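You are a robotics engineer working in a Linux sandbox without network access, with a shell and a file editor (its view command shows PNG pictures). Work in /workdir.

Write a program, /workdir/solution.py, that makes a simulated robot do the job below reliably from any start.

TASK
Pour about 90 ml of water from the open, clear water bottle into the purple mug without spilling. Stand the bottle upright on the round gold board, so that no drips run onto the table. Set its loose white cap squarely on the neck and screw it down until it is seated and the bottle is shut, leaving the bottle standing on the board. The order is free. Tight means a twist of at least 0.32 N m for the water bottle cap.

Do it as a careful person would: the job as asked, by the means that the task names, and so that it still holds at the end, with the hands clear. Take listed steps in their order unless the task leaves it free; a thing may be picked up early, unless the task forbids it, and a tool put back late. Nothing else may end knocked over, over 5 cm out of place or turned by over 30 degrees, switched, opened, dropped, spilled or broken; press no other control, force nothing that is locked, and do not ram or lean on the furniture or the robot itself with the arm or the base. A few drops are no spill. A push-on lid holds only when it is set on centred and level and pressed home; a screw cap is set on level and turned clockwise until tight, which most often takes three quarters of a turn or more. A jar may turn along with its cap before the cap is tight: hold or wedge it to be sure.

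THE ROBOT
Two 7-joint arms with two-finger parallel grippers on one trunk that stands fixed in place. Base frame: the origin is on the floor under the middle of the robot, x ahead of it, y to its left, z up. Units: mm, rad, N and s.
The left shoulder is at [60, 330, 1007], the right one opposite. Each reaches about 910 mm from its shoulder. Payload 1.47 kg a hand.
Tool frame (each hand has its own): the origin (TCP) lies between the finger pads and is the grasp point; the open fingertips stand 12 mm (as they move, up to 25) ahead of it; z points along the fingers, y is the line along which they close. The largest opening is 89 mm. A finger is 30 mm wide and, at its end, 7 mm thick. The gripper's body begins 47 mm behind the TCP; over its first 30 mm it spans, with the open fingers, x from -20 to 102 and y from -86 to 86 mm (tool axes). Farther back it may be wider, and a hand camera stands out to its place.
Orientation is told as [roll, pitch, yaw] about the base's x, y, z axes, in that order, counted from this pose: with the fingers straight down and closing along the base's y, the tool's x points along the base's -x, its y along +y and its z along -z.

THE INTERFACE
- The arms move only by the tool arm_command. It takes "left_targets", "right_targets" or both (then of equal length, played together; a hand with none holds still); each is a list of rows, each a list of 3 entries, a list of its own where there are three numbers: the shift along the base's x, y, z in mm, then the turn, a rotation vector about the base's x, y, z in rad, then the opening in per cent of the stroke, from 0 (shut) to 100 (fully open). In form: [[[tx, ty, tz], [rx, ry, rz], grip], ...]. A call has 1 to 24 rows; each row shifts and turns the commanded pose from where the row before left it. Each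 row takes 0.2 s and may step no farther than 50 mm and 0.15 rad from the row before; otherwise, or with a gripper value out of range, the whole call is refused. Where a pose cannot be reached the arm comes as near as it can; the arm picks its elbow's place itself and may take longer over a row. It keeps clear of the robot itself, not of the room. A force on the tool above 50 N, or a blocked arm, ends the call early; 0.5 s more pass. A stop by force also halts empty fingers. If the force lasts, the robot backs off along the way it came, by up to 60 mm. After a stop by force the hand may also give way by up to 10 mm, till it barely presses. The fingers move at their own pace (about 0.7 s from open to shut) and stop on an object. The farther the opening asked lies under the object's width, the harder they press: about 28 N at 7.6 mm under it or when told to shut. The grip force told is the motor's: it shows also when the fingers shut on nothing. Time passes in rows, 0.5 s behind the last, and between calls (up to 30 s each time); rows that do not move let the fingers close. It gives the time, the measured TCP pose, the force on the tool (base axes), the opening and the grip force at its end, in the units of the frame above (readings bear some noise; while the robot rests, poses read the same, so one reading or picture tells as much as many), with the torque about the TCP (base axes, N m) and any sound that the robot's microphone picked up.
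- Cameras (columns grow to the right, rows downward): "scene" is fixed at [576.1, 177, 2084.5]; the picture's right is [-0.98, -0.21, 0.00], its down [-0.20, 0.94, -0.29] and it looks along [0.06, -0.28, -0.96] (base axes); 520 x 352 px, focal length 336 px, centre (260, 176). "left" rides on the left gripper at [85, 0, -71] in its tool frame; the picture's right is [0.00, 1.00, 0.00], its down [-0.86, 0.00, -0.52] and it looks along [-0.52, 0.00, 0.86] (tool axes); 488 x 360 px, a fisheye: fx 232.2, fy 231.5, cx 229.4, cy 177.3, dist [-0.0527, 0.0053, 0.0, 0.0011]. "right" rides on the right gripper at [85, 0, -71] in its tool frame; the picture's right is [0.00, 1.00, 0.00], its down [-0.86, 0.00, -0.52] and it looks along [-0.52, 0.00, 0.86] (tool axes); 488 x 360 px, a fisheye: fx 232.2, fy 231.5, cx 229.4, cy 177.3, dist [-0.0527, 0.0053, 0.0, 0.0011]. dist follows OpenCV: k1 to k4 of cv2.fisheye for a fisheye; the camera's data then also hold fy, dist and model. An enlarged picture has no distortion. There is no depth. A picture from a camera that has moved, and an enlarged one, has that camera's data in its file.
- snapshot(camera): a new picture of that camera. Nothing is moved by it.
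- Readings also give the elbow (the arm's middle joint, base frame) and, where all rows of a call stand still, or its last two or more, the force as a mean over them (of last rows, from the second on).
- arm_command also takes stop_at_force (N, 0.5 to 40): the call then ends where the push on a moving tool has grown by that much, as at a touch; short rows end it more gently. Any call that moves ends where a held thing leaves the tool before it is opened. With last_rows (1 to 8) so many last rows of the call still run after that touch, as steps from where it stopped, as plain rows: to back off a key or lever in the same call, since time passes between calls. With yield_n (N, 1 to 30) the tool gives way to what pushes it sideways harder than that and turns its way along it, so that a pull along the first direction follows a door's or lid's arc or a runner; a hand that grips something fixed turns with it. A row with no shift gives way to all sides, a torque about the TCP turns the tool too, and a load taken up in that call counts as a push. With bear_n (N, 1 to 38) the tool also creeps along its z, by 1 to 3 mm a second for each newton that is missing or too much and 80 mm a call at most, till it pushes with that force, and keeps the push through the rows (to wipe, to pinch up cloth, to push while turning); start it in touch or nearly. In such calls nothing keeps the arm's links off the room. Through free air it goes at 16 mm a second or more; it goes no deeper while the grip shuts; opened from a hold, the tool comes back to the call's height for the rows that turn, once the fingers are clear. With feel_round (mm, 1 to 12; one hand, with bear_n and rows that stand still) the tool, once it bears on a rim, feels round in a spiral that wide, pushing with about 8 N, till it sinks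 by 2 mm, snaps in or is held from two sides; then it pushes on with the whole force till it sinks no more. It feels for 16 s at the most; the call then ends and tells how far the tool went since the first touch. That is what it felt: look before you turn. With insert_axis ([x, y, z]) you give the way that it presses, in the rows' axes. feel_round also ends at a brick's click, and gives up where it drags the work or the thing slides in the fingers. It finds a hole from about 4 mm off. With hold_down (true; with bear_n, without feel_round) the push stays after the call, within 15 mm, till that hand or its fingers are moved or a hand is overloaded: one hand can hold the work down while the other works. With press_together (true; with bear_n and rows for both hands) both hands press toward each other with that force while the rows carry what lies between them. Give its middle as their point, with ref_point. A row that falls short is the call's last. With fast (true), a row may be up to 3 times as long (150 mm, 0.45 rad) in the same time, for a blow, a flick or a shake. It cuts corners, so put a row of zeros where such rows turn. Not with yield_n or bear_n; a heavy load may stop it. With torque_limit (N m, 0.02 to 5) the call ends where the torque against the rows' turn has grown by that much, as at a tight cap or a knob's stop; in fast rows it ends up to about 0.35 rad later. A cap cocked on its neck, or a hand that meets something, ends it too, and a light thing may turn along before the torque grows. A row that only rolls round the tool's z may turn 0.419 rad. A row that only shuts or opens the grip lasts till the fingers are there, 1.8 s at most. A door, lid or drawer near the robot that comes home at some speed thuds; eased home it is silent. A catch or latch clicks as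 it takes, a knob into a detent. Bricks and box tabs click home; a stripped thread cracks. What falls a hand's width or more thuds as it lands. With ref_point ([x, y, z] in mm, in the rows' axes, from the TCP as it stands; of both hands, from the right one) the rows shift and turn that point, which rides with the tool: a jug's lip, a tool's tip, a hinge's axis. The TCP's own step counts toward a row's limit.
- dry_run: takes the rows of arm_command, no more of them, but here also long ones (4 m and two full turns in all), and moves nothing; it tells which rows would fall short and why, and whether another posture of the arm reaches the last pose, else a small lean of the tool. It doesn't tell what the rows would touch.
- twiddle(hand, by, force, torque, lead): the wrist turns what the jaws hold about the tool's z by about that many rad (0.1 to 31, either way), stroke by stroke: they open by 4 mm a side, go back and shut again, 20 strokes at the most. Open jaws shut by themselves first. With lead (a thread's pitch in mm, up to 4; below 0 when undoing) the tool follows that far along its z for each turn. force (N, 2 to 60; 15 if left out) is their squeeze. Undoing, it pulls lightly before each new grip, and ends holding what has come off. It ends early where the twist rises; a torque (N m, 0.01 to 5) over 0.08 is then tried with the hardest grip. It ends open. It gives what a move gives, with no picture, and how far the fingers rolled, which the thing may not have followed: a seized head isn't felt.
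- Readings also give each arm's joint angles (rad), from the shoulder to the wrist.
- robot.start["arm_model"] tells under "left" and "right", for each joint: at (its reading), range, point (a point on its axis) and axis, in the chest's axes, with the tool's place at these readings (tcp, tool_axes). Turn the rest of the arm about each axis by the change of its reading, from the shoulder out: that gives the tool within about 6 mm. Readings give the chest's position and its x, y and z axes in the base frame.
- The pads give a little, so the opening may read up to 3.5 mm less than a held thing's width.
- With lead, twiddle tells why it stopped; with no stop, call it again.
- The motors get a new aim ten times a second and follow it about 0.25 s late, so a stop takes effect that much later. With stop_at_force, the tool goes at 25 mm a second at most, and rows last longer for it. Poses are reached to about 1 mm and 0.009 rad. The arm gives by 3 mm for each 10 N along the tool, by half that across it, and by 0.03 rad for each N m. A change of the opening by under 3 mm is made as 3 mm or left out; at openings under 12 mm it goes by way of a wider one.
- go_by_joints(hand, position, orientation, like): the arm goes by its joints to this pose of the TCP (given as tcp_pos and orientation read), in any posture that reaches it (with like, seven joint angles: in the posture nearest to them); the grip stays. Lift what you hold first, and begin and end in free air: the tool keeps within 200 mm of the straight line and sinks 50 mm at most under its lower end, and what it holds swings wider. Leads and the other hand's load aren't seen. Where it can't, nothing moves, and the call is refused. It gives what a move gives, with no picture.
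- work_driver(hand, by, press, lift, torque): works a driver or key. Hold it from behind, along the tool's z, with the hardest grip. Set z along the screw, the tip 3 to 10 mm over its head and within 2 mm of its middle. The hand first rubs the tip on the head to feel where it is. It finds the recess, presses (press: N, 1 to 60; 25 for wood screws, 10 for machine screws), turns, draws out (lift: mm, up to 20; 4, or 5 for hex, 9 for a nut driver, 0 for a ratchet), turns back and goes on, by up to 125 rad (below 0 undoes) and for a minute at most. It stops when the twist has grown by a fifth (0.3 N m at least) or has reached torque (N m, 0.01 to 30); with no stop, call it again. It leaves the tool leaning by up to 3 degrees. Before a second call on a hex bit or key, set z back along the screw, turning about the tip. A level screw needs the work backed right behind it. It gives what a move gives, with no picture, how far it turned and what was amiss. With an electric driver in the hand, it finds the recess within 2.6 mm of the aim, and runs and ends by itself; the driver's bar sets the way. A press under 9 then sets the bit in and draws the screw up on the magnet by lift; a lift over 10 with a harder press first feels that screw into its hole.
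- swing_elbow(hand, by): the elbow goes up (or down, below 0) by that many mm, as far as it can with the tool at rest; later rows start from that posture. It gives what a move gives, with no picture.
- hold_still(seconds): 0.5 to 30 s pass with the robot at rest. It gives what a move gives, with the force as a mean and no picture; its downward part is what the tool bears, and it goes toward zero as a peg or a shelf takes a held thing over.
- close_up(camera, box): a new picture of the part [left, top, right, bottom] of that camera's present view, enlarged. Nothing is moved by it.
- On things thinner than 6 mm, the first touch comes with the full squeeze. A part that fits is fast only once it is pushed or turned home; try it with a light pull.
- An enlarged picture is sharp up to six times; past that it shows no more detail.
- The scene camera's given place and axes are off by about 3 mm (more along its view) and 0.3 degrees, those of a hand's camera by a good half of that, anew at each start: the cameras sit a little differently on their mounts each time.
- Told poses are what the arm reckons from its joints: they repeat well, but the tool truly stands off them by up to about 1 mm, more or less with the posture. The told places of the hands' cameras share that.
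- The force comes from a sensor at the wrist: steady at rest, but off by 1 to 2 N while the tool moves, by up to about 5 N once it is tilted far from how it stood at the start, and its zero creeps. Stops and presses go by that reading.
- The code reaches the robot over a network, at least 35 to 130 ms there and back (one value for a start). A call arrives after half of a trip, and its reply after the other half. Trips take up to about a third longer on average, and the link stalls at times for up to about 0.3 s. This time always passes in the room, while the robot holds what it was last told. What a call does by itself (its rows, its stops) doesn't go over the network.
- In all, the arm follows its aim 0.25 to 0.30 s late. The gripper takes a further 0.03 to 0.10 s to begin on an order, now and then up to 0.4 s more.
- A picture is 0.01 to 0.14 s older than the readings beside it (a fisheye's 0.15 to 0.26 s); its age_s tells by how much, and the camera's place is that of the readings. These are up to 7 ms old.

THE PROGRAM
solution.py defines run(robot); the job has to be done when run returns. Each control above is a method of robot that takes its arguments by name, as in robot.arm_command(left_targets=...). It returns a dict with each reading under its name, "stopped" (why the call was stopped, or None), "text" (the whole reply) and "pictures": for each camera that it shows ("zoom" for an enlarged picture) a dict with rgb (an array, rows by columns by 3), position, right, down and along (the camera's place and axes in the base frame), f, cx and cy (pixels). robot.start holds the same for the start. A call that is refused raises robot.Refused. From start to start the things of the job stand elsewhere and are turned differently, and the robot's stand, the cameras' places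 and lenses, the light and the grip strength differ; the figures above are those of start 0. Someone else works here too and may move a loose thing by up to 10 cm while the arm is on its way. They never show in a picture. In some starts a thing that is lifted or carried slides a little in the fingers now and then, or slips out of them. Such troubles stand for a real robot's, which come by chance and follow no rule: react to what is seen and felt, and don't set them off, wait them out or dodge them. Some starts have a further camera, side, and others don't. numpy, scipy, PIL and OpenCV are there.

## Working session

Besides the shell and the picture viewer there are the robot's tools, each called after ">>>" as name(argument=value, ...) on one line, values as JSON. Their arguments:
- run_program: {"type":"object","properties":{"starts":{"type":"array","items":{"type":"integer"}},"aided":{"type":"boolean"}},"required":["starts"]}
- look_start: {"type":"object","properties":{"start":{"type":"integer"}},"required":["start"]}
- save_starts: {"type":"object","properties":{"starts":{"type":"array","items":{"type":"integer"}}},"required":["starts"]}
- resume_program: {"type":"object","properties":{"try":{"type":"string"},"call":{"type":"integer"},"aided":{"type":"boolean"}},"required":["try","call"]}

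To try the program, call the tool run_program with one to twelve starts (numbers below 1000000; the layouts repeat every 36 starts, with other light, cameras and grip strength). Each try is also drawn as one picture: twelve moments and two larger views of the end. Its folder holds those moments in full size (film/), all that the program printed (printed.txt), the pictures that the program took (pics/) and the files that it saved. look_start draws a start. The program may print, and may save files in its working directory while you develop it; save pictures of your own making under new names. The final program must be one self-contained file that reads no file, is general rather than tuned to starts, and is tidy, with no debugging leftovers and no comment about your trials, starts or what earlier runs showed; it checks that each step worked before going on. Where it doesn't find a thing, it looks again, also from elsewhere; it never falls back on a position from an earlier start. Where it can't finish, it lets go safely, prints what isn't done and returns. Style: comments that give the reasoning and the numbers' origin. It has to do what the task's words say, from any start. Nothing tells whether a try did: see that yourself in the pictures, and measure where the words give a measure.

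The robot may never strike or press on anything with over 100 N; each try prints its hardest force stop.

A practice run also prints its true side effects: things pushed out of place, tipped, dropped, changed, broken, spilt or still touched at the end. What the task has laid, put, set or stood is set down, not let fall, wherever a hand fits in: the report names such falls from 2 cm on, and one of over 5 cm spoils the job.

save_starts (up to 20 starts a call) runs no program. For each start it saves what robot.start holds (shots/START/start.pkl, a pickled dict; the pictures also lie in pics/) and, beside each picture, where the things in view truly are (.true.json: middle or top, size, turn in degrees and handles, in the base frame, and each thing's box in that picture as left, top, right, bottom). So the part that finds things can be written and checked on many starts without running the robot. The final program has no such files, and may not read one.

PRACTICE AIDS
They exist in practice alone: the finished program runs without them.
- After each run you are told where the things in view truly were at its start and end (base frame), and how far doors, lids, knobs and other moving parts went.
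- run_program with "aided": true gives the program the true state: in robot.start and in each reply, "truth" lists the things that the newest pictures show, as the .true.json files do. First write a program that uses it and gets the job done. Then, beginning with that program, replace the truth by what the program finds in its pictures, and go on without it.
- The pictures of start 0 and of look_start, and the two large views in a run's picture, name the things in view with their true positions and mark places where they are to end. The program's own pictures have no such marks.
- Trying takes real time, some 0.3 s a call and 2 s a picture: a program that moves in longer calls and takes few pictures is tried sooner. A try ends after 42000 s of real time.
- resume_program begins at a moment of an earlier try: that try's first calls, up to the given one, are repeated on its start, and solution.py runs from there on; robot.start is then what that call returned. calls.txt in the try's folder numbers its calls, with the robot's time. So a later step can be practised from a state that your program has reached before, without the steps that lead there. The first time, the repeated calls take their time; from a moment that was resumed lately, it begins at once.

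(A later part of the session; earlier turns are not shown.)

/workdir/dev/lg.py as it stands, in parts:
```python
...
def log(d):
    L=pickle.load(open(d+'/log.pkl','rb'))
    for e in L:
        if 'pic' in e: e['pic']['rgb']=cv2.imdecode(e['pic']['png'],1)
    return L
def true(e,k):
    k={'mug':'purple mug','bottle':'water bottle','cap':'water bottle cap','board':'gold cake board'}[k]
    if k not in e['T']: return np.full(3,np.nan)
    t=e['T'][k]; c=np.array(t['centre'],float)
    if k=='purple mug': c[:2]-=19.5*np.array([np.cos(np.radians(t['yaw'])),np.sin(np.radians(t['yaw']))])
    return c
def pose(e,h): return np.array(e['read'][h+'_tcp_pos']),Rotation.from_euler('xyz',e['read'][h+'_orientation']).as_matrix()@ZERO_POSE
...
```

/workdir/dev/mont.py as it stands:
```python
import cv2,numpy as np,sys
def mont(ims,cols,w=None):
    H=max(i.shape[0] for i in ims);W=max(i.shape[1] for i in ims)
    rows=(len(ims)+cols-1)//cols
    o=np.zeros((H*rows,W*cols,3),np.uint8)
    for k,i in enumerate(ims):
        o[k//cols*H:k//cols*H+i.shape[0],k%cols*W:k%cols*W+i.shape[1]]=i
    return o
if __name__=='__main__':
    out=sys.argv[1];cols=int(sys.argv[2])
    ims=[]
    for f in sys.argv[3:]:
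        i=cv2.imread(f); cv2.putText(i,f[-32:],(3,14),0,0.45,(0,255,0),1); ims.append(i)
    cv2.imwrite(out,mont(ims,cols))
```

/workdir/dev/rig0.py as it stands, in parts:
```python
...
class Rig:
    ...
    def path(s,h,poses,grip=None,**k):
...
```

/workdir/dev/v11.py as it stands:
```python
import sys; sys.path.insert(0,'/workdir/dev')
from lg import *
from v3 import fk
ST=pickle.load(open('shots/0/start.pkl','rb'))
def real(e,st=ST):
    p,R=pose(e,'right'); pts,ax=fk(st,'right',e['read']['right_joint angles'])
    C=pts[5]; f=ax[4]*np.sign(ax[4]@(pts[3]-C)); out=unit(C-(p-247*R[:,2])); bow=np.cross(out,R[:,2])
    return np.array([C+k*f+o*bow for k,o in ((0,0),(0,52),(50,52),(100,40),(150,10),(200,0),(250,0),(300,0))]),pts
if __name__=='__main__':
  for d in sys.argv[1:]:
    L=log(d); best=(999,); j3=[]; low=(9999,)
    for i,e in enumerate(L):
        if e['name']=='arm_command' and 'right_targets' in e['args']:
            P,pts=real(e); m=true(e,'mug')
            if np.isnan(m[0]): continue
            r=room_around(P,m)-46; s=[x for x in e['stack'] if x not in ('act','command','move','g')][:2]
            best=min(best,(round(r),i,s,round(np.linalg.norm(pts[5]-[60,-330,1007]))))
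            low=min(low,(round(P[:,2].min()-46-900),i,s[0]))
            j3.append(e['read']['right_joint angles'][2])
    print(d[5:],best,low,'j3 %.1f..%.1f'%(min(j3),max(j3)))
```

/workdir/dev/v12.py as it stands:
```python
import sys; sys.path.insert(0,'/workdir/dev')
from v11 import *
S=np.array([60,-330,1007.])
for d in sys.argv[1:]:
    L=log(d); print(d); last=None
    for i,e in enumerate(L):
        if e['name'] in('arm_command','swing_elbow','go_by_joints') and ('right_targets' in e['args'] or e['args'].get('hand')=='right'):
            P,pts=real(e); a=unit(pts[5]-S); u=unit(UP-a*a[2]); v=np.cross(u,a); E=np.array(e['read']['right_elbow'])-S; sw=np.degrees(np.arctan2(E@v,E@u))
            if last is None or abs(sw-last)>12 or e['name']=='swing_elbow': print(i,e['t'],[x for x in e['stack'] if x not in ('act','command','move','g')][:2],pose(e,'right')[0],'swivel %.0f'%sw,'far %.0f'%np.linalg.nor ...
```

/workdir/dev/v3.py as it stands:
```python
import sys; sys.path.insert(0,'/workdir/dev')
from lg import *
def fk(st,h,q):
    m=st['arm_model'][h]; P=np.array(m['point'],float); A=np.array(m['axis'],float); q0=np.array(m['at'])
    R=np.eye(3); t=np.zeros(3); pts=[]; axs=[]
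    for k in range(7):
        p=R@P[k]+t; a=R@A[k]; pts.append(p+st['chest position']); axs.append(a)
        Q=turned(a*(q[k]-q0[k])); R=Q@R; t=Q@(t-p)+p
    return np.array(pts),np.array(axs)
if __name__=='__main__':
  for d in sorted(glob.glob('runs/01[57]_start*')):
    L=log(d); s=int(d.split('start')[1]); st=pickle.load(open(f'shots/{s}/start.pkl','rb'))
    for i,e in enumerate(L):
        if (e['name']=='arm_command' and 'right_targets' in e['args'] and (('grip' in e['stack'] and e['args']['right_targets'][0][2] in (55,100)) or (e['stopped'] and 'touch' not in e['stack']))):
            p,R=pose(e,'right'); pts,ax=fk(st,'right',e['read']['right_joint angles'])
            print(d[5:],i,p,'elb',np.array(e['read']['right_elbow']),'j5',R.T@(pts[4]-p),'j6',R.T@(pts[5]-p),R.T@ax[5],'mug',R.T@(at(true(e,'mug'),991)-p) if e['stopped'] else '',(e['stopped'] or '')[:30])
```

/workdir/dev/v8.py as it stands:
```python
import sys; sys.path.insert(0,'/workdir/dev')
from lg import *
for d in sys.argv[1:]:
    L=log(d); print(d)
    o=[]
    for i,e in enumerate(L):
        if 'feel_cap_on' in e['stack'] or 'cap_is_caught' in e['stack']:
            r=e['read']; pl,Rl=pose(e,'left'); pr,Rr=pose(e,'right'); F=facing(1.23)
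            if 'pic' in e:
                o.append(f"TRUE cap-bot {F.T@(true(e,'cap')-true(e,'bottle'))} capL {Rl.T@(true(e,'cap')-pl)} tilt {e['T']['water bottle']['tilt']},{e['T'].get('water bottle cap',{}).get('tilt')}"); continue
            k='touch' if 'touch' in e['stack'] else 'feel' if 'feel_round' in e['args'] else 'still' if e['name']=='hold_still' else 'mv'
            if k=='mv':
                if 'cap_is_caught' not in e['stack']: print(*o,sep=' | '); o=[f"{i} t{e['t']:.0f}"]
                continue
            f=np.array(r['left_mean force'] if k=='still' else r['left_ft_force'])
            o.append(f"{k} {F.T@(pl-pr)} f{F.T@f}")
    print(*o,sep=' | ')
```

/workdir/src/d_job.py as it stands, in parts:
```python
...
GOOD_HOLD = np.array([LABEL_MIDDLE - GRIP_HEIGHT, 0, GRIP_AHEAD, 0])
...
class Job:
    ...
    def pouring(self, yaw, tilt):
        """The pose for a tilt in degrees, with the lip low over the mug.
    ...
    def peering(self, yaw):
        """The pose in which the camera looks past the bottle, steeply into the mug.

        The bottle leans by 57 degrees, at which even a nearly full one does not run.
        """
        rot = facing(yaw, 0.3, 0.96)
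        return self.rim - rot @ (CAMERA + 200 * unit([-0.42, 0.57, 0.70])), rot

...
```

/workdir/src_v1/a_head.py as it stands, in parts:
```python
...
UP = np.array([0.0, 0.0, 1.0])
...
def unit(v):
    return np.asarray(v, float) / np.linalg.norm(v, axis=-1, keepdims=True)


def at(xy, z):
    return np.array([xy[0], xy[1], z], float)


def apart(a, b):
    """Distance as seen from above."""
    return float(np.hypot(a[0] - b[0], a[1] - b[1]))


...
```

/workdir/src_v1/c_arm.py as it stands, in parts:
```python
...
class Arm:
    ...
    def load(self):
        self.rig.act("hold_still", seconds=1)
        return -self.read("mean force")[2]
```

```bash
cd /workdir; python3 dev/v12.py runs/020_start15; python3 dev/lg.py runs/020_start15 96 120; python3 dev/v11.py runs/020_start15 runs/020_start5
```

```text
runs/020_start15
1 5.7 ['change_posture', 'park'] [ 479.8 -430.2 1260.1] swivel -5 far 412 [-0.6 -0.5 -0.1  2.2  1.2  1.3 -1.6]
10 12.8 ['grasp_bottle', 'take_bottle'] [ 670.1  149.8 1075.6] swivel -19 far 556 [ 0.1  0.6  0.6  1.5  2.   0.6 -2.5]
23 29.6 ['carry_to', 'go_to_mug'] [ 392.3 -186.4 1141.4] swivel 5 far 200 [-0.1 -1.1  0.1  2.9  1.8  1.  -1.9]
27 35.6 ['tip', 'pour'] [ 379.6 -124.  1023.5] swivel -17 far 171 [ 0.6 -0.8 -0.3  3.   2.3  0.7 -1.6]
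43 67.2 ['tip', 'pour'] [ 387.7 -123.9 1026.5] swivel -32 far 194 [ 0.9 -0.9 -0.6  3.   2.2  0.5 -1.7]
48 80.4 ['tip', 'pour'] [ 392.7 -178.9 1101.1] swivel -75 far 268 [ 1.5 -1.4 -0.6  2.7  1.9 -0.6 -1.5]
52 86.8 ['carry_to', 'take_cap'] [ 538.8 -479.8 1140.9] swivel -100 far 343 [ 1.3 -1.6 -0.9  2.4  1.2 -0.7 -2.4]
53 89.3 ['raise_elbow', 'carry_to'] [ 538.4 -479.7 1140. ] swivel -58 far 290 [ 0.9 -1.  -1.3  2.6 -0.4 -0.3 -0.6]
69 112.7 ['raise_elbow', 'carry_to'] [ 504.2  110.2 1141.5] swivel -17 far 454 [ 2.9 -0.4 -2.3  2.  -1.2 -0.7  0.6]
85 150.5 ['lift_bottle', 'lower_onto_board'] [ 505.3  109.3 1141.3] swivel -30 far 444 [ 2.6 -0.6 -2.   2.  -1.2 -0.5  0.4]
89 155.8 ['carry_to', 'lower_onto_board'] [ 840.8  -80.5 1140.1] swivel -78 far 598 [ 2.7 -1.3 -1.6  1.2 -1.1  0.2 -0.2]
90 158.6 ['raise_elbow', 'carry_to'] [ 841.3  -80.4 1141.2] swivel -35 far 600 [ 2.9 -0.8 -2.3  1.2  1.2  0.2 -1.8]
96 163.5 ['lower_bottle', 'lower_onto_board'] [ 905.3  -59.6 1067.6] swivel -58 far 639 [ 3.1 -1.3 -2.1  0.8  0.2  0.2 -1.2]
101 170.0 ['grasp_bottle', 'renew_hold'] [ 848.9 -111.  1078.3] swivel -81 far 571 [ 2.6 -1.4 -1.6  1.4  0.2 -0.1 -1.5]
112 186.3 ['raise_elbow', 'carry_to'] [ 502.1  102.8 1141.1] swivel -20 far 436 [ 2.9 -0.5 -2.3  2.1 -1.  -0.8  0.4]
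120 197.1 ['carry_to', 'lower_onto_board'] [ 842.   -83.7 1140.5] swivel -76 far 587 [ 2.7 -1.3 -1.7  1.3 -0.6 -0.1 -0.6]
121 199.7 ['raise_elbow', 'carry_to'] [ 842.2  -83.  1141.4] swivel -44 far 602 [ 2.8 -0.9 -2.1  1.2  1.5  0.2 -2.2]
132 211.4 ['leave_bottle', 'stand_on_board'] [ 849.6 -111.4 1078.3] swivel -62 far 594 [ 2.7 -1.1 -1.8  1.2  1.3  0.1 -2.4]
137 216.2 ['park', 'free_both'] [ 629.1 -322.9 1238. ] swivel -45 far 440 [ 1.3 -0.7 -1.2  2.1  1.2  0.5 -1.9]
138 219.2 ['change_posture', 'park'] [ 480.  -430.2 1259.8] swivel -5 far 410 [-0.6 -0.5 -0.1  2.2  1.2  1.3 -1.6]
96 163.5 arm_comm right lower_bottle<lower_onto_board<renew_hold<g [ 905.3  -59.6 1067.6] [ 0.5 -0.3 -2.6] 55.7 B  
97 163.5 snapshot right see_bottle_in_hand<g<check_hold<lower_bottle<lower [ 905.3  -59.6 1067.6] [ 0.5 -0.3 -2.6] 55.7 B [-23.5  -0.6   2.4] 
98 164.8 arm_comm right lower_bottle<lower_onto_board<renew_hold<g [ 904.9  -58.3 1052.7] [-0.2 -0.3 -2.2] 55.7 B  
99 167.0 arm_comm right touch<lower_bottle<lower_onto_board<renew_hold<g [ 904.1  -58.5 1032.6] [ 0.4  0.1 -0.8] 55.7 B  stopped in row 8 (right hand): the force on the tool changed by as much as was asked; the commanded pose now lies on the row's line, as far along as the tool got
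100 168.2 arm_comm right grip<lower_bottle<lower_onto_board<renew_hold<g [ 904.1  -58.6 1032.6] [ 0.1  0.1 -0.4] 88.8 B  
101 170.0 arm_comm right grasp_bottle<renew_hold<g<present_bottle [ 848.9 -111.  1078.3] [ 0.2 -0.1 -0.1] 88.8 B  
102 170.0 snapshot right bottle_is_there<grasp_bottle<renew_hold<g<present_ [ 848.9 -111.  1078.3] [ 0.2 -0.1 -0.1] 88.8 B [-69.3  -0.2  72.9] 
103 172.5 arm_comm right grasp_bottle<renew_hold<g<present_bottle [ 899.4  -65.7 1014.7] [ 0.1 -0.3 -0.3] 88.8 B  
104 172.5 snapshot right bottle_is_there<grasp_bottle<renew_hold<g<present_ [ 899.4  -65.7 1014.7] [ 0.1 -0.3 -0.3] 88.8 B [-5.7 -1.7  5.1] 
105 173.8 arm_comm right close_on_bottle<grasp_bottle<renew_hold<g [ 900.1  -66.5 1015.8] [ 0.  -0.2 -0.2] 88.8 B  
106 175.2 hold_sti right force<close_on_bottle<grasp_bottle<renew_hold<g<pr [ 900.   -66.3 1015.8] [ 0.1 -0.2 -0.3] 88.8 B  
107 176.9 arm_comm right grip<close_on_bottle<grasp_bottle<renew_hold<g [ 900.   -65.3 1018. ] [-0.6 -2.7  7.2] 55.9 B  
108 176.9 snapshot right see_bottle_in_hand<g<close_on_bottle<grasp_bottle< [ 900.   -65.3 1018. ] [-0.6 -2.7  7.2] 55.9 B [-9.  -0.4  7.2] 
109 178.7 arm_comm right shift<close_on_bottle<grasp_bottle<renew_hold [ 899.4  -62.2 1036. ] [ 0.3 -0.4 -2.7] 55.7 B  
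110 180.7 arm_comm right lift_bottle<carry_to<present_bottle<screw_cap_down [ 841.1  -80.4 1141. ] [ 0.   0.  -2.7] 55.7 B  
111 183.9 arm_comm right carry_to<present_bottle<screw_cap_down<do [ 502.1  102.  1141.2] [ 0.2 -0.3 -2.4] 55.7 B  
112 186.3 swing_el right raise_elbow<carry_to<present_bottle<screw_cap_down [ 502.1  102.8 1141.1] [ 0.2 -0.4 -2.6] 55.7 B  
113 187.5 arm_comm right present_bottle<screw_cap_down<do [ 502.   103.2 1098.9] [ 0.  -0.1 -2.4] 55.7 B  stopped in row 4 (right hand): the arm was blocked (forearm on something outside); the commanded pose is now the measured one
114 188.3 arm_comm left grip<free_left<let_go [ 429.6  289.3 1226.6] [-0.1  0.3 -0.1] 53.6 B  stopped in row 1 (right hand): the arm was blocked (forearm on something outside); the commanded pose is now the measured one
115 189.7 go_by_jo left change_posture<park<free_left<let_go [ 339.5  470.1 1289.9] [ 0.2 -0.1 -0.3] 53.6 B  
116 191.3 arm_comm right lift_bottle<lower_onto_board<stand_on_board<onto_b [ 502.4  103.  1140.6] [ 0.2 -0.4 -2.7] 55.7 B  
117 191.3 snapshot scene spot_round<spot_mug<glance_at_mug<lower_onto_board [ 502.4  103.  1140.6] [ 0.2 -0.4 -2.7] 55.7 B [-16.6   0.4   6.5] 
118 191.3 dry_run right reaches<grasp_yaw<place_on_board<lower_onto_board< [ 502.4  103.  1140.6] [ 0.2 -0.4 -2.7] 55.7 B  
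119 192.9 arm_comm right lift_bottle<carry_to<lower_onto_board<stand_on_boa [ 502.4  103.  1141.1] [-0.1 -0.2 -2.7] 55.7 B  
120 197.1 arm_comm right carry_to<lower_onto_board<stand_on_board<onto_boar [ 842.   -83.7 1140.5] [ 0.3 -0.1 -2.4] 55.7 B  
020_start15 (-7, 113, ['present_bottle', 'screw_cap_down'], 420) (19, 103, 'grasp_bottle') j3 -2.3..0.6
020_start5 (33, 66, ['grip', 'close_on_bottle'], 480) (86, 153, 'touch') j3 -0.1..0.8
```

```bash
cd /workdir; python3 dev/v8.py runs/020_start12 | cut -c1-420; cat runs/020_start12/printed.txt | head -20; cat runs/020_start15/printed.txt | head
```

```text
runs/020_start12

65 t99 | touch [116.4   6.1   2.9] f[ 0.7  0.4 -0.1]
70 t105 | touch [116.    6.4   2.6] f[0.5 0.2 0.1]
75 t112 | touch [116.3   5.8   3.5] f[0.8 0.2 0.1]
80 t118 | touch [116.2   7.5   1.6] f[ 0.6  0.1 -0.1]
85 t124 | touch [116.1   7.5   3.2] f[1.  0.1 0.1]
90 t131 | touch [116.4   6.5   2.4] f[0.4 0.2 0.2]
158 t228 | touch [116.3   5.8   1.3] f[0.7 0.1 0.3]
160 t231
161 t233 | touch [107.6  -2.2   0.9] f[0.5 0.  0.5] | TRUE cap-bot [104.   -0.6  -1.3] capL [-2.2  0.5 22.2] tilt 1,0
TROUBLE 93 the cap does not go over the neck
W 0 50 88 | S 6.1 [6.  8.3 0.2]NO 5.7 [ 5.6  8.5 -0.6]NO 6.1 [6.  8.  0.1]NO 5.6 [ 5.6  9.  -1.3]NO 5.8 [ 5.8  8.9 -0.1]NO 5.9 [ 5.8  8.5 -0.6]NO 13.5 4.8 [ 5.3 -0.3 -0.2]ok | tw 4.68 | H [ 0.8  0.9 -3.7] q0.60 e1.5 DONE
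TROUBLE 114 the right arm was stopped: stopped in row 4 (right hand): the arm was blocked (forearm on something outside); the commanded pose is now the measured one
W 0 35 78 88 RENEW | S 10.6 10.4 [2.  0.5 0.6]ok | tw 4.59 | H [ 7.7  1.8 -1.7] q0.26 e2.0 DONE
```

```bash
cd /workdir; cat > dev/v15.py <<'E'
import sys; sys.path.insert(0,'/workdir/dev')
from lg import *
L=log(sys.argv[1]); a,b=map(int,sys.argv[2:4])
for i,e in enumerate(L):
    if a<=i<=b:
        pl,Rl=pose(e,'left'); pr,Rr=pose(e,'right')
        s=[x for x in e['stack'] if x not in ('act','command','move','g','look')][:2]
        print(i,e['t'],e['name'][:6],s,'L',pl,e['read']['left_finger_gap'],'R',pr,'capL',Rl.T@(true(e,'cap')-pl),'botR',Rr.T@(true(e,'bottle')-pr),'cap',true(e,'cap'),(e['stopped'] or '')[:30])
E
python3 dev/v15.py runs/020_start12 48 72; python3 dev/v15.py runs/020_start12 142 163
```

```text
48 70.1 dry_ru ['reaches', 'cap_approach'] L [ 340.   469.9 1290.1] 88.7 R [ 534.7 -480.8 1140.9] capL [135.9 588.3 435.1] botR [-6.9  0.1  4.4] cap [ 588. -118.  907.] 
49 75.2 arm_co ['grasp_cap', 'take_cap'] L [ 547.5  -83.  1038.5] 52.8 R [ 535.3 -480.4 1141.6] capL [ 25.2   0.1 139.7] botR [-7.6  0.4  3.7] cap [ 588. -118.  907.] 
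50 75.2 snapsh ['look_closely', 'cap_is_there'] L [ 547.5  -83.  1038.5] 52.8 R [ 535.3 -480.4 1141.6] capL [ 25.2   0.1 139.7] botR [-6.6  0.4  3.7] cap [ 588. -118.  907.] 
51 75.2 close_ ['look_closely', 'cap_is_there'] L [ 547.5  -83.  1038.5] 52.8 R [ 535.3 -480.4 1141.6] capL [ 25.2   0.1 139.7] botR [-7.6  0.4  3.7] cap [ 588. -118.  907.] 
52 76.9 arm_co ['grasp_cap', 'take_cap'] L [ 581.6 -112.   959. ] 52.8 R [ 535.2 -480.5 1141.4] capL [-2.3  0.7 52.7] botR [-7.4  0.3  3.8] cap [ 588. -118.  907.] 
53 76.9 snapsh ['look_closely', 'cap_is_there'] L [ 581.6 -112.   959. ] 52.8 R [ 535.2 -480.5 1141.4] capL [-2.3  0.7 52.7] botR [-7.4  0.3  3.8] cap [ 588. -118.  907.] 
54 76.9 close_ ['look_closely', 'cap_is_there'] L [ 581.6 -112.   959. ] 52.8 R [ 535.2 -480.5 1141.4] capL [-2.3  0.7 52.7] botR [-7.4  0.3  3.8] cap [ 588. -118.  907.] 
55 79.1 arm_co ['grasp_cap', 'take_cap'] L [ 586.6 -116.6  929.1] 52.8 R [ 535.2 -480.5 1141.3] capL [-2.6  0.1 22. ] botR [-7.3  0.3  3.8] cap [ 588. -118.  907.] 
56 80.3 arm_co ['grip', 'grasp_cap'] L [ 586.7 -116.7  929.1] 31.9 R [ 535.2 -480.5 1141.3] capL [-2.8  0.1 22. ] botR [-7.3  0.3  3.8] cap [ 588. -118.  907.] 
57 82.1 arm_co ['grasp_cap', 'take_cap'] L [ 548.6  -84.8 1038.3] 31.2 R [ 535.2 -480.4 1141.3] capL [-3.3  0.6 21.1] botR [-7.3  0.4  3.8] cap [ 549.  -86. 1017.] 
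58 85.7 arm_co ['set_cap_on', 'do'] L [ 428.9  290.9 1227.3] 31.2 R [ 535.3 -480.3 1141.3] capL [-3.4 -0.1 15.9] botR [-7.3  0.5  3.7] cap [ 429.  291. 1211.] 
59 85.7 snapsh ['see_bottle_in_hand', 'check_hold'] L [ 428.9  290.9 1227.3] 31.2 R [ 535.3 -480.3 1141.3] capL [-3.4 -0.1 15.9] botR [-7.3  0.5  3.7] cap [ 429.  291. 1211.] 
60 87.2 arm_co ['lift_bottle', 'carry_to'] L [ 429.   290.9 1227.3] 31.2 R [ 535.2 -480.5 1141.3] capL [-3.5 -0.  15.9] botR [-7.3  0.3  3.8] cap [ 429.  291. 1211.] 
61 91.7 arm_co ['carry_to', 'present_bottle'] L [ 428.9  291.  1227.4] 31.2 R [ 504.4  107.1 1142.1] capL [-3.4  0.  16. ] botR [-11.1   0.5   3.4] cap [ 429.  291. 1211.] 
62 93.2 arm_co ['present_bottle', 'set_cap_on'] L [ 429.   291.  1227.4] 31.2 R [ 503.8  107.5 1061.3] capL [-3.4  0.  16. ] botR [-10.3   0.    3.7] cap [ 429.  291. 1211.] 
63 93.2 snapsh ['see_bottle_in_hand', 'check_hold'] L [ 429.   291.  1227.4] 31.2 R [ 503.8  107.5 1061.3] capL [-3.4  0.  16. ] botR [-10.3   0.    3.7] cap [ 429.  291. 1211.] 
64 94.6 arm_co ['present_bottle', 'set_cap_on'] L [ 428.9  291.  1227.4] 31.2 R [ 504.8  107.8 1066.5] capL [-3.4  0.  16. ] botR [-10.4   0.    3.6] cap [ 429.  291. 1211.] 
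65 98.8 arm_co ['lower_cap', 'feel_cap_on'] L [ 511.7  107.3 1197.3] 31.2 R [ 504.8  107.8 1066.4] capL [-3.2  0.6 12.9] botR [-10.3   0.    3.6] cap [ 511.  107. 1184.] 
66 100.7 arm_co ['touch', 'lower_cap'] L [ 511.   108.5 1181.1] 31.2 R [ 504.3  107.8 1064.7] capL [-3.8  0.  12.6] botR [-10.6   0.5   3.8] cap [ 510.  109. 1168.] stopped in row 5 (left hand): 
67 102.3 arm_co ['set_cap_on', 'do'] L [ 511.1  109.  1211.1] 31.2 R [ 504.1  107.7 1064.2] capL [-3.6  0.4 12.6] botR [-11.2   0.    2.7] cap [ 510.  109. 1198.] 
68 102.3 snapsh ['see_bottle_in_hand', 'check_hold'] L [ 511.1  109.  1211.1] 31.2 R [ 504.1  107.7 1064.2] capL [-3.6  0.4 12.6] botR [-11.2   0.    2.7] cap [ 510.  109. 1198.] 
69 103.7 arm_co ['present_bottle', 'set_cap_on'] L [ 511.1  109.1 1211.2] 31.2 R [ 504.4  107.6 1066.9] capL [-3.6  0.5 12.7] botR [-10.9  -0.3   2.7] cap [ 510.  109. 1198.] 
70 105.1 arm_co ['lower_cap', 'feel_cap_on'] L [ 510.5  108.1 1199.3] 31.2 R [ 504.4  107.5 1066.8] capL [-3.2  0.3 12.9] botR [-10.7  -0.3   2.8] cap [ 510.  108. 1186.] 
71 107.2 arm_co ['touch', 'lower_cap'] L [ 511.   107.7 1181. ] 31.2 R [ 504.1  107.4 1065. ] capL [-3.7  0.2 12.5] botR [-10.9  -0.1   3. ] cap [ 510.  108. 1168.] stopped in row 6 (left hand): 
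72 108.8 arm_co ['set_cap_on', 'do'] L [ 511.2  107.9 1211.5] 31.2 R [ 504.   107.3 1064.6] capL [-3.   0.  13.2] botR [-10.5   0.    3.1] cap [ 511.  108. 1198.] 
142 204.8 arm_co ['grasp_cap', 'take_cap'] L [ 548.   -84.3 1038.5] 53.2 R [ 534.8 -481.2 1141.3] capL [ 15.6   1.3 137.9] botR [-14.3   0.5   3.2] cap [ 581. -114.  907.] 
143 204.8 snapsh ['look_closely', 'cap_is_there'] L [ 548.   -84.3 1038.5] 53.2 R [ 534.8 -481.2 1141.3] capL [ 15.6   1.3 137.9] botR [-14.3   0.5   3.2] cap [ 581. -114.  907.] 
144 204.8 close_ ['look_closely', 'cap_is_there'] L [ 548.   -84.3 1038.5] 53.2 R [ 534.8 -481.2 1141.3] capL [ 15.6   1.3 137.9] botR [-14.3   0.5   3.2] cap [ 581. -114.  907.] 
145 206.6 arm_co ['grasp_cap', 'take_cap'] L [ 575.5 -108.1  958.6] 53.2 R [ 534.8 -481.2 1141.2] capL [-2.8  0.9 52.1] botR [-14.2   0.5   3.2] cap [ 581. -114.  907.] 
146 206.6 snapsh ['look_closely', 'cap_is_there'] L [ 575.5 -108.1  958.6] 53.2 R [ 534.8 -481.2 1141.2] capL [-2.8  0.9 52.1] botR [-14.2   0.5   3.2] cap [ 581. -114.  907.] 
147 206.6 close_ ['look_closely', 'cap_is_there'] L [ 575.5 -108.1  958.6] 53.2 R [ 534.8 -481.2 1141.2] capL [-2.8  0.9 52.1] botR [-14.2   0.5   3.2] cap [ 581. -114.  907.] 
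148 208.8 arm_co ['grasp_cap', 'take_cap'] L [ 579.2 -113.   928.6] 53.2 R [ 534.8 -481.1 1141.2] capL [-2.5 -0.4 21.6] botR [-14.2   0.6   3.2] cap [ 581. -114.  907.] 
149 209.8 arm_co ['grip', 'grasp_cap'] L [ 579.2 -113.   928.7] 31.2 R [ 534.8 -481.1 1141.2] capL [-2.6  1.  21.6] botR [-14.2   0.6   3.2] cap [ 580. -115.  907.] 
150 211.6 arm_co ['grasp_cap', 'take_cap'] L [ 541.2  -79.6 1038.6] 31.2 R [ 534.8 -481.  1141.2] capL [-3.   0.6 21.4] botR [-14.2   0.7   3.1] cap [ 542.  -81. 1017.] 
151 215.2 arm_co ['set_cap_on', 'do'] L [ 428.1  290.7 1225.5] 31.2 R [ 534.8 -481.  1141.3] capL [-2.5 -0.1 21.5] botR [-14.3   0.7   3.1] cap [ 430.  290. 1204.] 
152 215.2 snapsh ['see_bottle_in_hand', 'check_hold'] L [ 428.1  290.7 1225.5] 31.2 R [ 534.8 -481.  1141.3] capL [-2.5 -0.1 21.5] botR [-14.3   0.7   3.1] cap [ 430.  290. 1204.] 
153 216.7 arm_co ['lift_bottle', 'carry_to'] L [ 428.   290.5 1225.6] 31.2 R [ 534.8 -481.1 1141.3] capL [-2.1  0.5 21.6] botR [-14.2   0.3   2.6] cap [ 430.  289. 1204.] 
154 221.1 arm_co ['carry_to', 'present_bottle'] L [ 428.   290.6 1225.6] 31.2 R [ 504.1  106.8 1141.3] capL [-2.5 -0.3 21.6] botR [-18.3   0.5   1.9] cap [ 430.  290. 1204.] 
155 222.7 arm_co ['present_bottle', 'set_cap_on'] L [ 428.   290.6 1225.6] 31.2 R [ 504.7  108.2 1068.9] capL [-2.5 -0.3 21.6] botR [-18.8  -0.3   2.4] cap [ 430.  290. 1204.] 
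156 222.7 snapsh ['see_bottle_in_hand', 'check_hold'] L [ 428.   290.6 1225.6] 31.2 R [ 504.7  108.2 1068.9] capL [-2.5 -0.3 21.6] botR [-18.8  -0.3   2.4] cap [ 430.  290. 1204.] 
157 224.0 arm_co ['present_bottle', 'set_cap_on'] L [ 428.   290.6 1225.6] 31.2 R [ 505.   109.7 1074. ] capL [-2.   0.6 21.6] botR [-18.9   0.4   2.3] cap [ 430.  289. 1204.] 
158 228.2 arm_co ['lower_cap', 'feel_cap_on'] L [ 510.9  108.7 1197.9] 31.2 R [ 505.   109.7 1074. ] capL [-2.5 -0.3 21.9] botR [-18.9   0.4   2.3] cap [ 513.  108. 1176.] 
159 230.0 arm_co ['touch', 'lower_cap'] L [ 510.9  108.8 1188.4] 31.2 R [ 505.   109.5 1072.1] capL [-2.   0.7 21.5] botR [-18.    0.4   2.5] cap [ 513.  107. 1167.] stopped in row 6 (left hand): 
160 231.2 arm_co ['shift', 'feel_cap_on'] L [ 511.3  108.5 1193. ] 31.2 R [ 504.8  109.2 1071.5] capL [-2.9 -0.1 21.9] botR [-18.4   0.8   1.9] cap [ 513.  108. 1171.] 
161 232.6 arm_co ['lower_cap', 'feel_cap_on'] L [ 503.2  111.2 1192. ] 31.2 R [ 504.8  109.2 1071.5] capL [-2.5  0.2 22. ] botR [-18.4   0.8   1.9] cap [ 505.  110. 1170.] 
162 234.6 arm_co ['touch', 'lower_cap'] L [ 502.9  110.5 1177.2] 31.2 R [ 504.7  108.9 1069.6] capL [-2.2  0.5 22.2] botR [-18.5   0.8   2.3] cap [ 505.  109. 1155.] stopped in row 6 (left hand): 
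163 234.6 snapsh ['see_bottle_in_hand', 'check_hold'] L [ 502.9  110.5 1177.2] 31.2 R [ 504.7  108.9 1069.6] capL [-2.2  0.5 22.2] botR [-18.5   0.8   2.3] cap [ 505.  109. 1155.] 
```

```bash
cd /workdir; cat > dev/v16.py <<'E'
import sys; sys.path.insert(0,'/workdir/dev')
from lg import *
for d in sorted(glob.glob('runs/0*_start*')):
    if not os.path.exists(d+'/log.pkl'): continue
    L=pickle.load(open(d+'/log.pkl','rb')); out=[]; ref=None
    for i,e in enumerate(L):
        if e['name']!='arm_command' or 'left_targets' not in e['args']: continue
        g=e['read']['left_finger_gap']
        if not 28<g<35: ref=None; continue
        pl,Rl=pose(e,'left'); c=true(e,'cap'); v=Rl.T@(c-pl)
        if np.isnan(v[0]) or np.linalg.norm(v)>60: continue
        if ref is not None and np.linalg.norm(v-ref)>2.5:
            out.append(f"{i}:{[x for x in e['stack'] if x not in ('act','command','move','g')][0]} d{v-ref} z{c[2]:.0f} tilt{e['T']['water bottle cap'].get('tilt')}")
        ref=v
    if out: print(d[5:],*out,sep=' | ')
E
python3 dev/v16.py | cut -c1-400; ls runs | wc -l
```

```text
77Traceback (most recent call last):
  File "/workdir/dev/v16.py", line 7, in <module>
    if e['name']!='arm_command' or 'left_targets' not in e['args']: continue
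       ~^^^^^^^^
TypeError: tuple indices must be integers or slices, not str
```

```bash
cd /workdir; sed -i "s/^    L=pickle.load(open(d+'\/log.pkl','rb')); out=\[\]; ref=None/    L=pickle.load(open(d+'\/log.pkl','rb')); out=[]; ref=None\n    if not L or not isinstance(L[0],dict) or 'stack' not in L[0]: continue/" dev/v16.py; python3 dev/v16.py | cut -c1-400
```

```text
018_start3 | 90:feel_cap_on d[ 0.8 -0.6 -2.6] z1164 tilt3
018_start7 | 73:feel_cap_on d[ 0.8 -0.7 -4.1] z1181 tilt0
020_start12 | 58:set_cap_on d[-0.  -0.7 -5.1] z1211 tilt4 | 65:lower_cap d[ 0.1  0.7 -3. ] z1184 tilt4 | 119:put_cap_back d[ 0.3  0.4 -3.3] z949 tilt5
020_start15 | 73:lower_cap d[-0.1 -0.3 -3.8] z1180 tilt0
```

```bash
cd /workdir; cat > dev/v17.py <<'E'
import sys; sys.path.insert(0,'/workdir/dev')
from v11 import *
S=np.array([60,-330,1007.])
for d in sorted(glob.glob('runs/01[6-9]_start*')+glob.glob('runs/02*_start*')) if len(sys.argv)<2 else sys.argv[1:]:
    if not os.path.exists(d+'/log.pkl'): continue
    L=pickle.load(open(d+'/log.pkl','rb')); o=[]; J=[]
    for i,e in enumerate(L):
        if e['name']=='arm_command' and 'right_targets' in e['args'] :
            J.append(e['read']['right_joint angles'])
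            if ('tip' in e['stack'] or 'go_to_mug' in e['stack']):
                P,pts=real(e); a=unit(pts[5]-S); u=unit(UP-a*a[2]); v=np.cross(u,a); E=np.array(e['read']['right_elbow'])-S; sw=np.degrees(np.arctan2(E@v,E@u))
                p,R=pose(e,'right'); o.append((np.linalg.norm(pts[5]-S),apart(p-247*R[:,2],S),sw,*J[-1][3:])); m=true(e,'mug')
    o=np.array(o); J=np.array(J)
    if len(o): print(d[5:],'mug%.0f'%apart(m,S),'far %.0f w %.0f'%tuple(o[:,:2].min(0)),'sw %.0f..%.0f'%(o[:,2].min(),o[:,2].max()),'j4-7',o[:,3:].min(0),o[:,3:].max(0),'ALL j5,j6',J[:,4].min(),J[:,5].min())
E
python3 dev/v17.py; python3 -c "
import pickle; s=pickle.load(open('/workdir/shots/0/start.pkl','rb')); print(s['arm_model']['right']['range'])"
```

```text
017_start0 mug575 far 306 w 314 sw -17..2 j4-7 [ 1.6  1.8  0.5 -2.5] [ 2.6  2.4  1.  -1. ] ALL j5,j6 1.759 0.251
017_start15 mug430 far 170 w 180 sw -18..11 j4-7 [ 1.   1.5  0.8 -2. ] [ 3.   2.4  1.1 -0.7] ALL j5,j6 1.468 0.466
017_start19 mug605 far 332 w 341 sw -4..4 j4-7 [ 2.   1.8  0.7 -2.4] [ 2.5  2.4  1.  -1. ] ALL j5,j6 1.232 0.654
017_start3 mug606 far 342 w 344 sw -19..3 j4-7 [ 1.2  1.8  0.4 -2.3] [ 2.4  2.4  1.  -1.1] ALL j5,j6 1.723 0.419
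017_start31 mug494 far 220 w 227 sw -7..12 j4-7 [ 1.9  1.7  0.5 -2.6] [ 2.9  2.5  1.1 -0.9] ALL j5,j6 1.239 0.522
017_start6 mug798 far 515 w 529 sw -20..-3 j4-7 [ 1.2  1.6  0.4 -2.3] [ 1.7  2.3  0.8 -0.9] ALL j5,j6 1.593 0.428
017_start7 mug681 far 415 w 420 sw -12..0 j4-7 [ 1.7  1.8  0.6 -2.4] [ 2.2  2.4  0.9 -1. ] ALL j5,j6 1.765 0.578
017_start8 mug478 far 216 w 220 sw -17..-0 j4-7 [ 1.3  1.6  0.5 -2.3] [ 2.9  2.4  1.  -0.9] ALL j5,j6 1.557 0.468
018_start15 mug430 far 167 w 159 sw -25..11 j4-7 [ 1.2  1.1  0.3 -2.2] [ 3.   2.4  1.  -0.5] ALL j5,j6 0.206 -0.504
018_start25 mug509 far 232 w 242 sw -4..10 j4-7 [ 2.   1.7  0.6 -2.6] [ 2.8  2.4  1.1 -0.9] ALL j5,j6 1.236 0.066
018_start3 mug606 far 325 w 334 sw -21..4 j4-7 [ 1.2  1.8  0.4 -2.3] [ 2.5  2.4  1.  -1. ] ALL j5,j6 1.538 0.368
018_start31 mug494 far 211 w 219 sw -6..13 j4-7 [ 1.9  1.7  0.5 -2.6] [ 2.9  2.5  1.1 -0.9] ALL j5,j6 0.993 0.168
018_start7 mug681 far 401 w 411 sw -11..1 j4-7 [ 1.7  1.8  0.6 -2.4] [ 2.2  2.4  0.9 -1.1] ALL j5,j6 1.773 0.075
018_start8 mug478 far 207 w 212 sw -18..-0 j4-7 [ 1.3  1.6  0.5 -2.3] [ 2.9  2.4  1.  -0.9] ALL j5,j6 1.574 0.473
019_start14 mug549 far 271 w 278 sw -19..3 j4-7 [ 1.2  1.7  0.4 -2.2] [ 2.7  2.4  1.1 -1. ] ALL j5,j6 1.735 0.262
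019_start20 mug685 far 398 w 408 sw -15..0 j4-7 [ 1.3  1.8  0.5 -2.3] [ 2.2  2.4  0.9 -1.1] ALL j5,j6 1.772 0.485
019_start25 mug509 far 228 w 236 sw -4..10 j4-7 [ 2.   1.7  0.6 -2.6] [ 2.8  2.5  1.1 -0.9] ALL j5,j6 1.225 0.202
019_start28 mug531 far 251 w 258 sw -17..4 j4-7 [ 1.7  1.7  0.5 -2.4] [ 2.8  2.4  1.  -1. ] ALL j5,j6 1.721 0.133
019_start3 mug606 far 330 w 338 sw -21..4 j4-7 [ 1.2  1.8  0.4 -2.3] [ 2.5  2.4  1.  -1.1] ALL j5,j6 1.751 0.414
019_start30 mug637 far 354 w 363 sw -14..2 j4-7 [ 1.5  1.8  0.5 -2.3] [ 2.4  2.4  1.  -1.1] ALL j5,j6 1.789 0.22
019_start33 mug606 far 323 w 331 sw -18..3 j4-7 [ 1.6  1.8  0.5 -2.4] [ 2.5  2.5  1.  -1.1] ALL j5,j6 1.784 0.187
019_start8 mug478 far 208 w 215 sw -18..-0 j4-7 [ 1.4  1.6  0.5 -2.3] [ 2.9  2.4  1.  -0.9] ALL j5,j6 0.436 -0.55
020_start10 mug545 far 264 w 269 sw -11..-0 j4-7 [ 1.8  1.7  0.6 -2.4] [ 2.7  2.4  1.  -1. ] ALL j5,j6 1.71 0.513
020_start11 mug824 far 539 w 548 sw -22..-7 j4-7 [ 1.2  1.5  0.4 -2.3] [ 1.6  2.2  0.7 -0.9] ALL j5,j6 1.311 0.358
020_start12 mug814 far 525 w 524 sw -17..-6 j4-7 [ 1.6  1.5  0.5 -2.4] [ 1.7  2.3  0.7 -0.9] ALL j5,j6 1.539 0.414
020_start13 mug765 far 484 w 493 sw -25..-5 j4-7 [ 1.2  1.6  0.4 -2.3] [ 1.9  2.3  0.8 -1. ] ALL j5,j6 1.641 0.375
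020_start15 mug430 far 167 w 159 sw -75..11 j4-7 [ 1.2  1.1 -0.6 -2.2] [ 3.   2.4  1.  -0.5] ALL j5,j6 -1.19 -0.824
020_start5 mug371 far 166 w 199 sw -9..7 j4-7 [ 1.8  1.2  0.6 -2.4] [ 3.1  2.1  1.9 -0.9] ALL j5,j6 1.19 0.461
020_start8 mug478 far 210 w 216 sw -18..0 j4-7 [ 1.4  1.6  0.5 -2.3] [ 2.9  2.3  1.  -0.9] ALL j5,j6 1.22 0.464
020_start9 mug668 far 385 w 395 sw -1..3 j4-7 [ 2.1  1.8  0.6 -2.3] [ 2.3  2.4  1.  -1.1] ALL j5,j6 1.77 0.459
[[-3.05433, 3.05433], [-2.02458, 2.05949], [-3.05433, 3.05433], [-0.05236, 3.15905], [-3.05433, 3.05433], [-1.65806, 3.10669], [-3.05433, 3.05433]]
```

```bash
cd /workdir; cat > dev/v18.py <<'E'
import sys; sys.path.insert(0,'/workdir/dev')
from v11 import *
S=np.array([60,-330,1007.])
for d in sorted(glob.glob('runs/019_start*')+glob.glob('runs/02*_start*')) if len(sys.argv)<2 else sys.argv[1:]:
    L=pickle.load(open(d+'/log.pkl','rb')); seen=set()
    for i,e in enumerate(L):
        if e['name']=='arm_command' and 'right_targets' in e['args'] :
            J=np.array(e['read']['right_joint angles']); s=tuple([x for x in e['stack'] if x not in ('act','command','move','g')][:2])
            if J[5]<0.3 and s not in seen and len(seen)<3:
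                seen.add(s); p,R=pose(e,'right'); print(d[5:],i,s,p,'off %.2f'%(np.arctan2(R[1,2],R[0,2])-np.arctan2(p[1]-S[1],p[0]-S[0])),J)
E
python3 dev/v18.py; cat dev/v3.py | head -40
```

```text
019_start14 99 ('carry_to', 'lower_onto_board') [ 769.8  -25.6 1140.8] off 0.30 [ 0.1  0.5  0.4  1.4  2.1  0.3 -2.3]
019_start14 102 ('lift_bottle', 'carry_to') [ 769.6  -25.7 1141.2] off 0.30 [ 0.1  0.5  0.4  1.4  2.1  0.3 -2.3]
019_start25 139 ('carry_to', 'lower_onto_board') [ 814.3  -63.2 1140.9] off 0.05 [ 0.4  0.6 -0.1  1.2  2.9  0.2 -2.9]
019_start25 142 ('lift_bottle', 'carry_to') [ 814.5  -62.2 1141.5] off 0.05 [ 0.4  0.6 -0.1  1.2  2.9  0.2 -2.8]
019_start28 93 ('carry_to', 'lower_onto_board') [ 863.7 -165.1 1141.1] off 0.05 [ 0.3  0.7 -0.2  1.1  2.9  0.2 -2.8]
019_start28 96 ('lift_bottle', 'carry_to') [ 862.3 -165.6 1141.3] off 0.05 [ 0.4  0.7 -0.2  1.1  2.9  0.2 -2.7]
019_start28 99 ('lower_bottle', 'lower_onto_board') [ 929.9 -152.3 1049.4] off 0.05 [ 0.3  1.2 -0.3  0.5  2.8  0.1 -2.5]
019_start30 93 ('carry_to', 'lower_onto_board') [ 850.7 -126.3 1140.1] off 0.15 [ 0.1  0.6  0.2  1.1  2.6  0.2 -2.7]
019_start30 96 ('lift_bottle', 'carry_to') [ 851.  -126.1 1141.7] off 0.15 [ 0.1  0.6  0.2  1.1  2.6  0.2 -2.7]
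019_start33 102 ('carry_to', 'lower_onto_board') [ 851.9 -115.1 1141.1] off 0.15 [ 0.1  0.7  0.2  1.1  2.5  0.2 -2.7]
019_start33 105 ('lift_bottle', 'carry_to') [ 851.5 -114.8 1140.7] off 0.15 [ 0.2  0.7  0.2  1.1  2.6  0.2 -2.7]
019_start8 87 ('touch', 'lower_bottle') [ 950.5 -199.1 1037.5] off 0.45 [-0.1  1.4  1.1  0.5  0.4  0.3 -1.6]
019_start8 88 ('grip', 'lower_bottle') [ 950.4 -198.9 1037.6] off 0.44 [-0.1  1.4  1.1  0.5  0.4  0.2 -1.6]
019_start8 90 ('close_on_bottle', 'renew_hold') [ 945.6 -201.5 1013. ] off 0.45 [-0.2  1.5  1.3  0.7  0.5  0.2 -1.8]
020_start15 40 ('tip', 'pour') [ 392.  -178.4 1100.8] off 0.43 [ 0.6 -1.1 -0.3  2.9  1.1  0.3 -0.5]
020_start15 51 ('lift_bottle', 'carry_to') [ 392.8 -178.8 1141.2] off 0.44 [ 1.5 -1.5 -0.6  2.8  1.6 -0.6 -2.2]
020_start15 52 ('carry_to', 'take_cap') [ 538.8 -479.8 1140.9] off 0.50 [ 1.3 -1.6 -0.9  2.4  1.2 -0.7 -2.4]
import sys; sys.path.insert(0,'/workdir/dev')
from lg import *
def fk(st,h,q):
    m=st['arm_model'][h]; P=np.array(m['point'],float); A=np.array(m['axis'],float); q0=np.array(m['at'])
    R=np.eye(3); t=np.zeros(3); pts=[]; axs=[]
    for k in range(7):
        p=R@P[k]+t; a=R@A[k]; pts.append(p+st['chest position']); axs.append(a)
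        Q=turned(a*(q[k]-q0[k])); R=Q@R; t=Q@(t-p)+p
    return np.array(pts),np.array(axs)
if __name__=='__main__':
  for d in sorted(glob.glob('runs/01[57]_start*')):
    L=log(d); s=int(d.split('start')[1]); st=pickle.load(open(f'shots/{s}/start.pkl','rb'))
    for i,e in enumerate(L):
        if (e['name']=='arm_command' and 'right_targets' in e['args'] and (('grip' in e['stack'] and e['args']['right_targets'][0][2] in (55,100)) or (e['stopped'] and 'touch' not in e['stack']))):
            p,R=pose(e,'right'); pts,ax=fk(st,'right',e['read']['right_joint angles'])
            print(d[5:],i,p,'elb',np.array(e['read']['right_elbow']),'j5',R.T@(pts[4]-p),'j6',R.T@(pts[5]-p),R.T@ax[5],'mug',R.T@(at(true(e,'mug'),991)-p) if e['stopped'] else '',(e['stopped'] or '')[:30])
```

```bash
cd /workdir; cat > dev/v19.py <<'E'
import sys; sys.path.insert(0,'/workdir/dev')
from lg import *
S=np.array([60,-330,1007.])
class J(Job):
    def __init__(s): s.hold=GOOD_HOLD
j=J()
for d in (300,340,371,400,430,478,520):
    j.rim=at(S+[d*.95,d*.312,0],991); o=[]
    for off in (.4,.55,.7,.85,1,1.2,1.4):
        yaw=np.arctan2(.312,.95)+off
        o.append('%3.0f/%3.0f'%tuple(apart(p-247*R[:,2],S) for p,R in (j.peering(yaw),j.pouring(yaw,85))))
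    print(d,*o)
D=[]
for s in range(36):
    T={t['name']:t for t in json.load(open(glob.glob(f'shots/{s}/pics/*scene.true.json')[0]))} if 0 else None
E
python3 dev/v19.py; ls shots/0 shots/0/pics; python3 - <<'E'
import sys; sys.path.insert(0,'/workdir/dev')
import os; os.chdir('/workdir')
from lg import *
L=log('runs/020_start5')
for i,e in enumerate(L):
    if e['name']=='arm_command' and ('tip' in e['stack'] or 'go_to_mug' in e['stack']):
        p,R=pose(e,'right'); m=true(e,'mug'); print(i,p,'off %.2f'%(np.arctan2(R[1,2],R[0,2])-np.arctan2(m[1]+330,m[0]-60)),np.array(e['read']['right_joint angles']))
E
```

```text
300  51/ 25  93/ 41 135/ 80 177/121 218/163 270/217 321/269
340  76/ 64 113/ 73 154/103 196/142 238/183 293/238 346/292
371 103/ 95 134/101 173/127 215/163 257/202 313/257 367/312
400 130/124 157/129 194/152 235/185 277/223 333/278 388/333
430 158/154 183/158 218/179 257/209 299/246 355/300 411/355
478 204/202 227/206 258/223 296/251 336/286 393/338 449/393
520 245/244 266/247 296/263 332/289 371/323 427/374 484/428
shots/0:
pics
start.pkl

shots/0/pics:
000_left.json
000_left.png
000_left.true.json
000_right.json
000_right.png
000_right.true.json
000_scene.json
000_scene.png
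000_scene.true.json
69 [ 640.4   68.  1140.9] off 0.38 [ 0.   0.3  0.5  1.8  2.1  0.6 -2.4]
76 [ 640.4   68.  1140.8] off 0.38 [ 0.   0.3  0.5  1.8  2.1  0.6 -2.4]
77 [ 287.2 -153.1 1140.9] off 0.99 [-0.3 -0.7 -0.1  2.7  1.3  1.9 -2.1]
78 [ 287.1 -147.3 1101.1] off 1.00 [-0.4 -0.7  0.1  2.7  1.2  1.9 -1.1]
81 [ 238.9 -116.  1022.3] off 1.00 [-0.4 -0.7  0.1  3.   1.3  1.9 -1.3]
83 [ 234.4 -116.3 1016.3] off 0.99 [-0.4 -0.7  0.1  3.1  1.4  1.9 -0.9]
85 [ 241.8 -115.3 1032.5] off 0.99 [-0.4 -0.7  0.1  3.   1.4  1.9 -1.3]
86 [ 287.3 -145.6 1100.7] off 1.00 [-0.4 -0.7  0.1  2.7  1.2  1.9 -1.1]
89 [ 237.9 -116.2 1022.2] off 1.00 [-0.4 -0.7  0.1  3.   1.3  1.9 -1.3]
91 [ 235.  -116.5 1018.1] off 0.99 [-0.4 -0.7  0.1  3.   1.3  1.9 -0.9]
93 [ 241.8 -116.6 1031.5] off 0.99 [-0.4 -0.7  0.1  3.   1.4  1.9 -1.3]
94 [ 287.1 -145.4 1101.3] off 1.00 [-0.4 -0.8  0.1  2.7  1.2  1.9 -1.1]
97 [ 237.5 -115.4 1022.2] off 1.00 [-0.4 -0.7  0.1  3.   1.4  1.9 -1.3]
99 [ 235.5 -116.7 1018.4] off 1.00 [-0.4 -0.7  0.1  3.   1.3  1.9 -0.9]
101 [ 241.8 -116.9 1031.9] off 1.00 [-0.4 -0.7  0.1  3.   1.4  1.9 -1.3]
102 [ 287.4 -144.7 1100.6] off 0.99 [-0.4 -0.8  0.1  2.7  1.2  1.9 -1.1]
```

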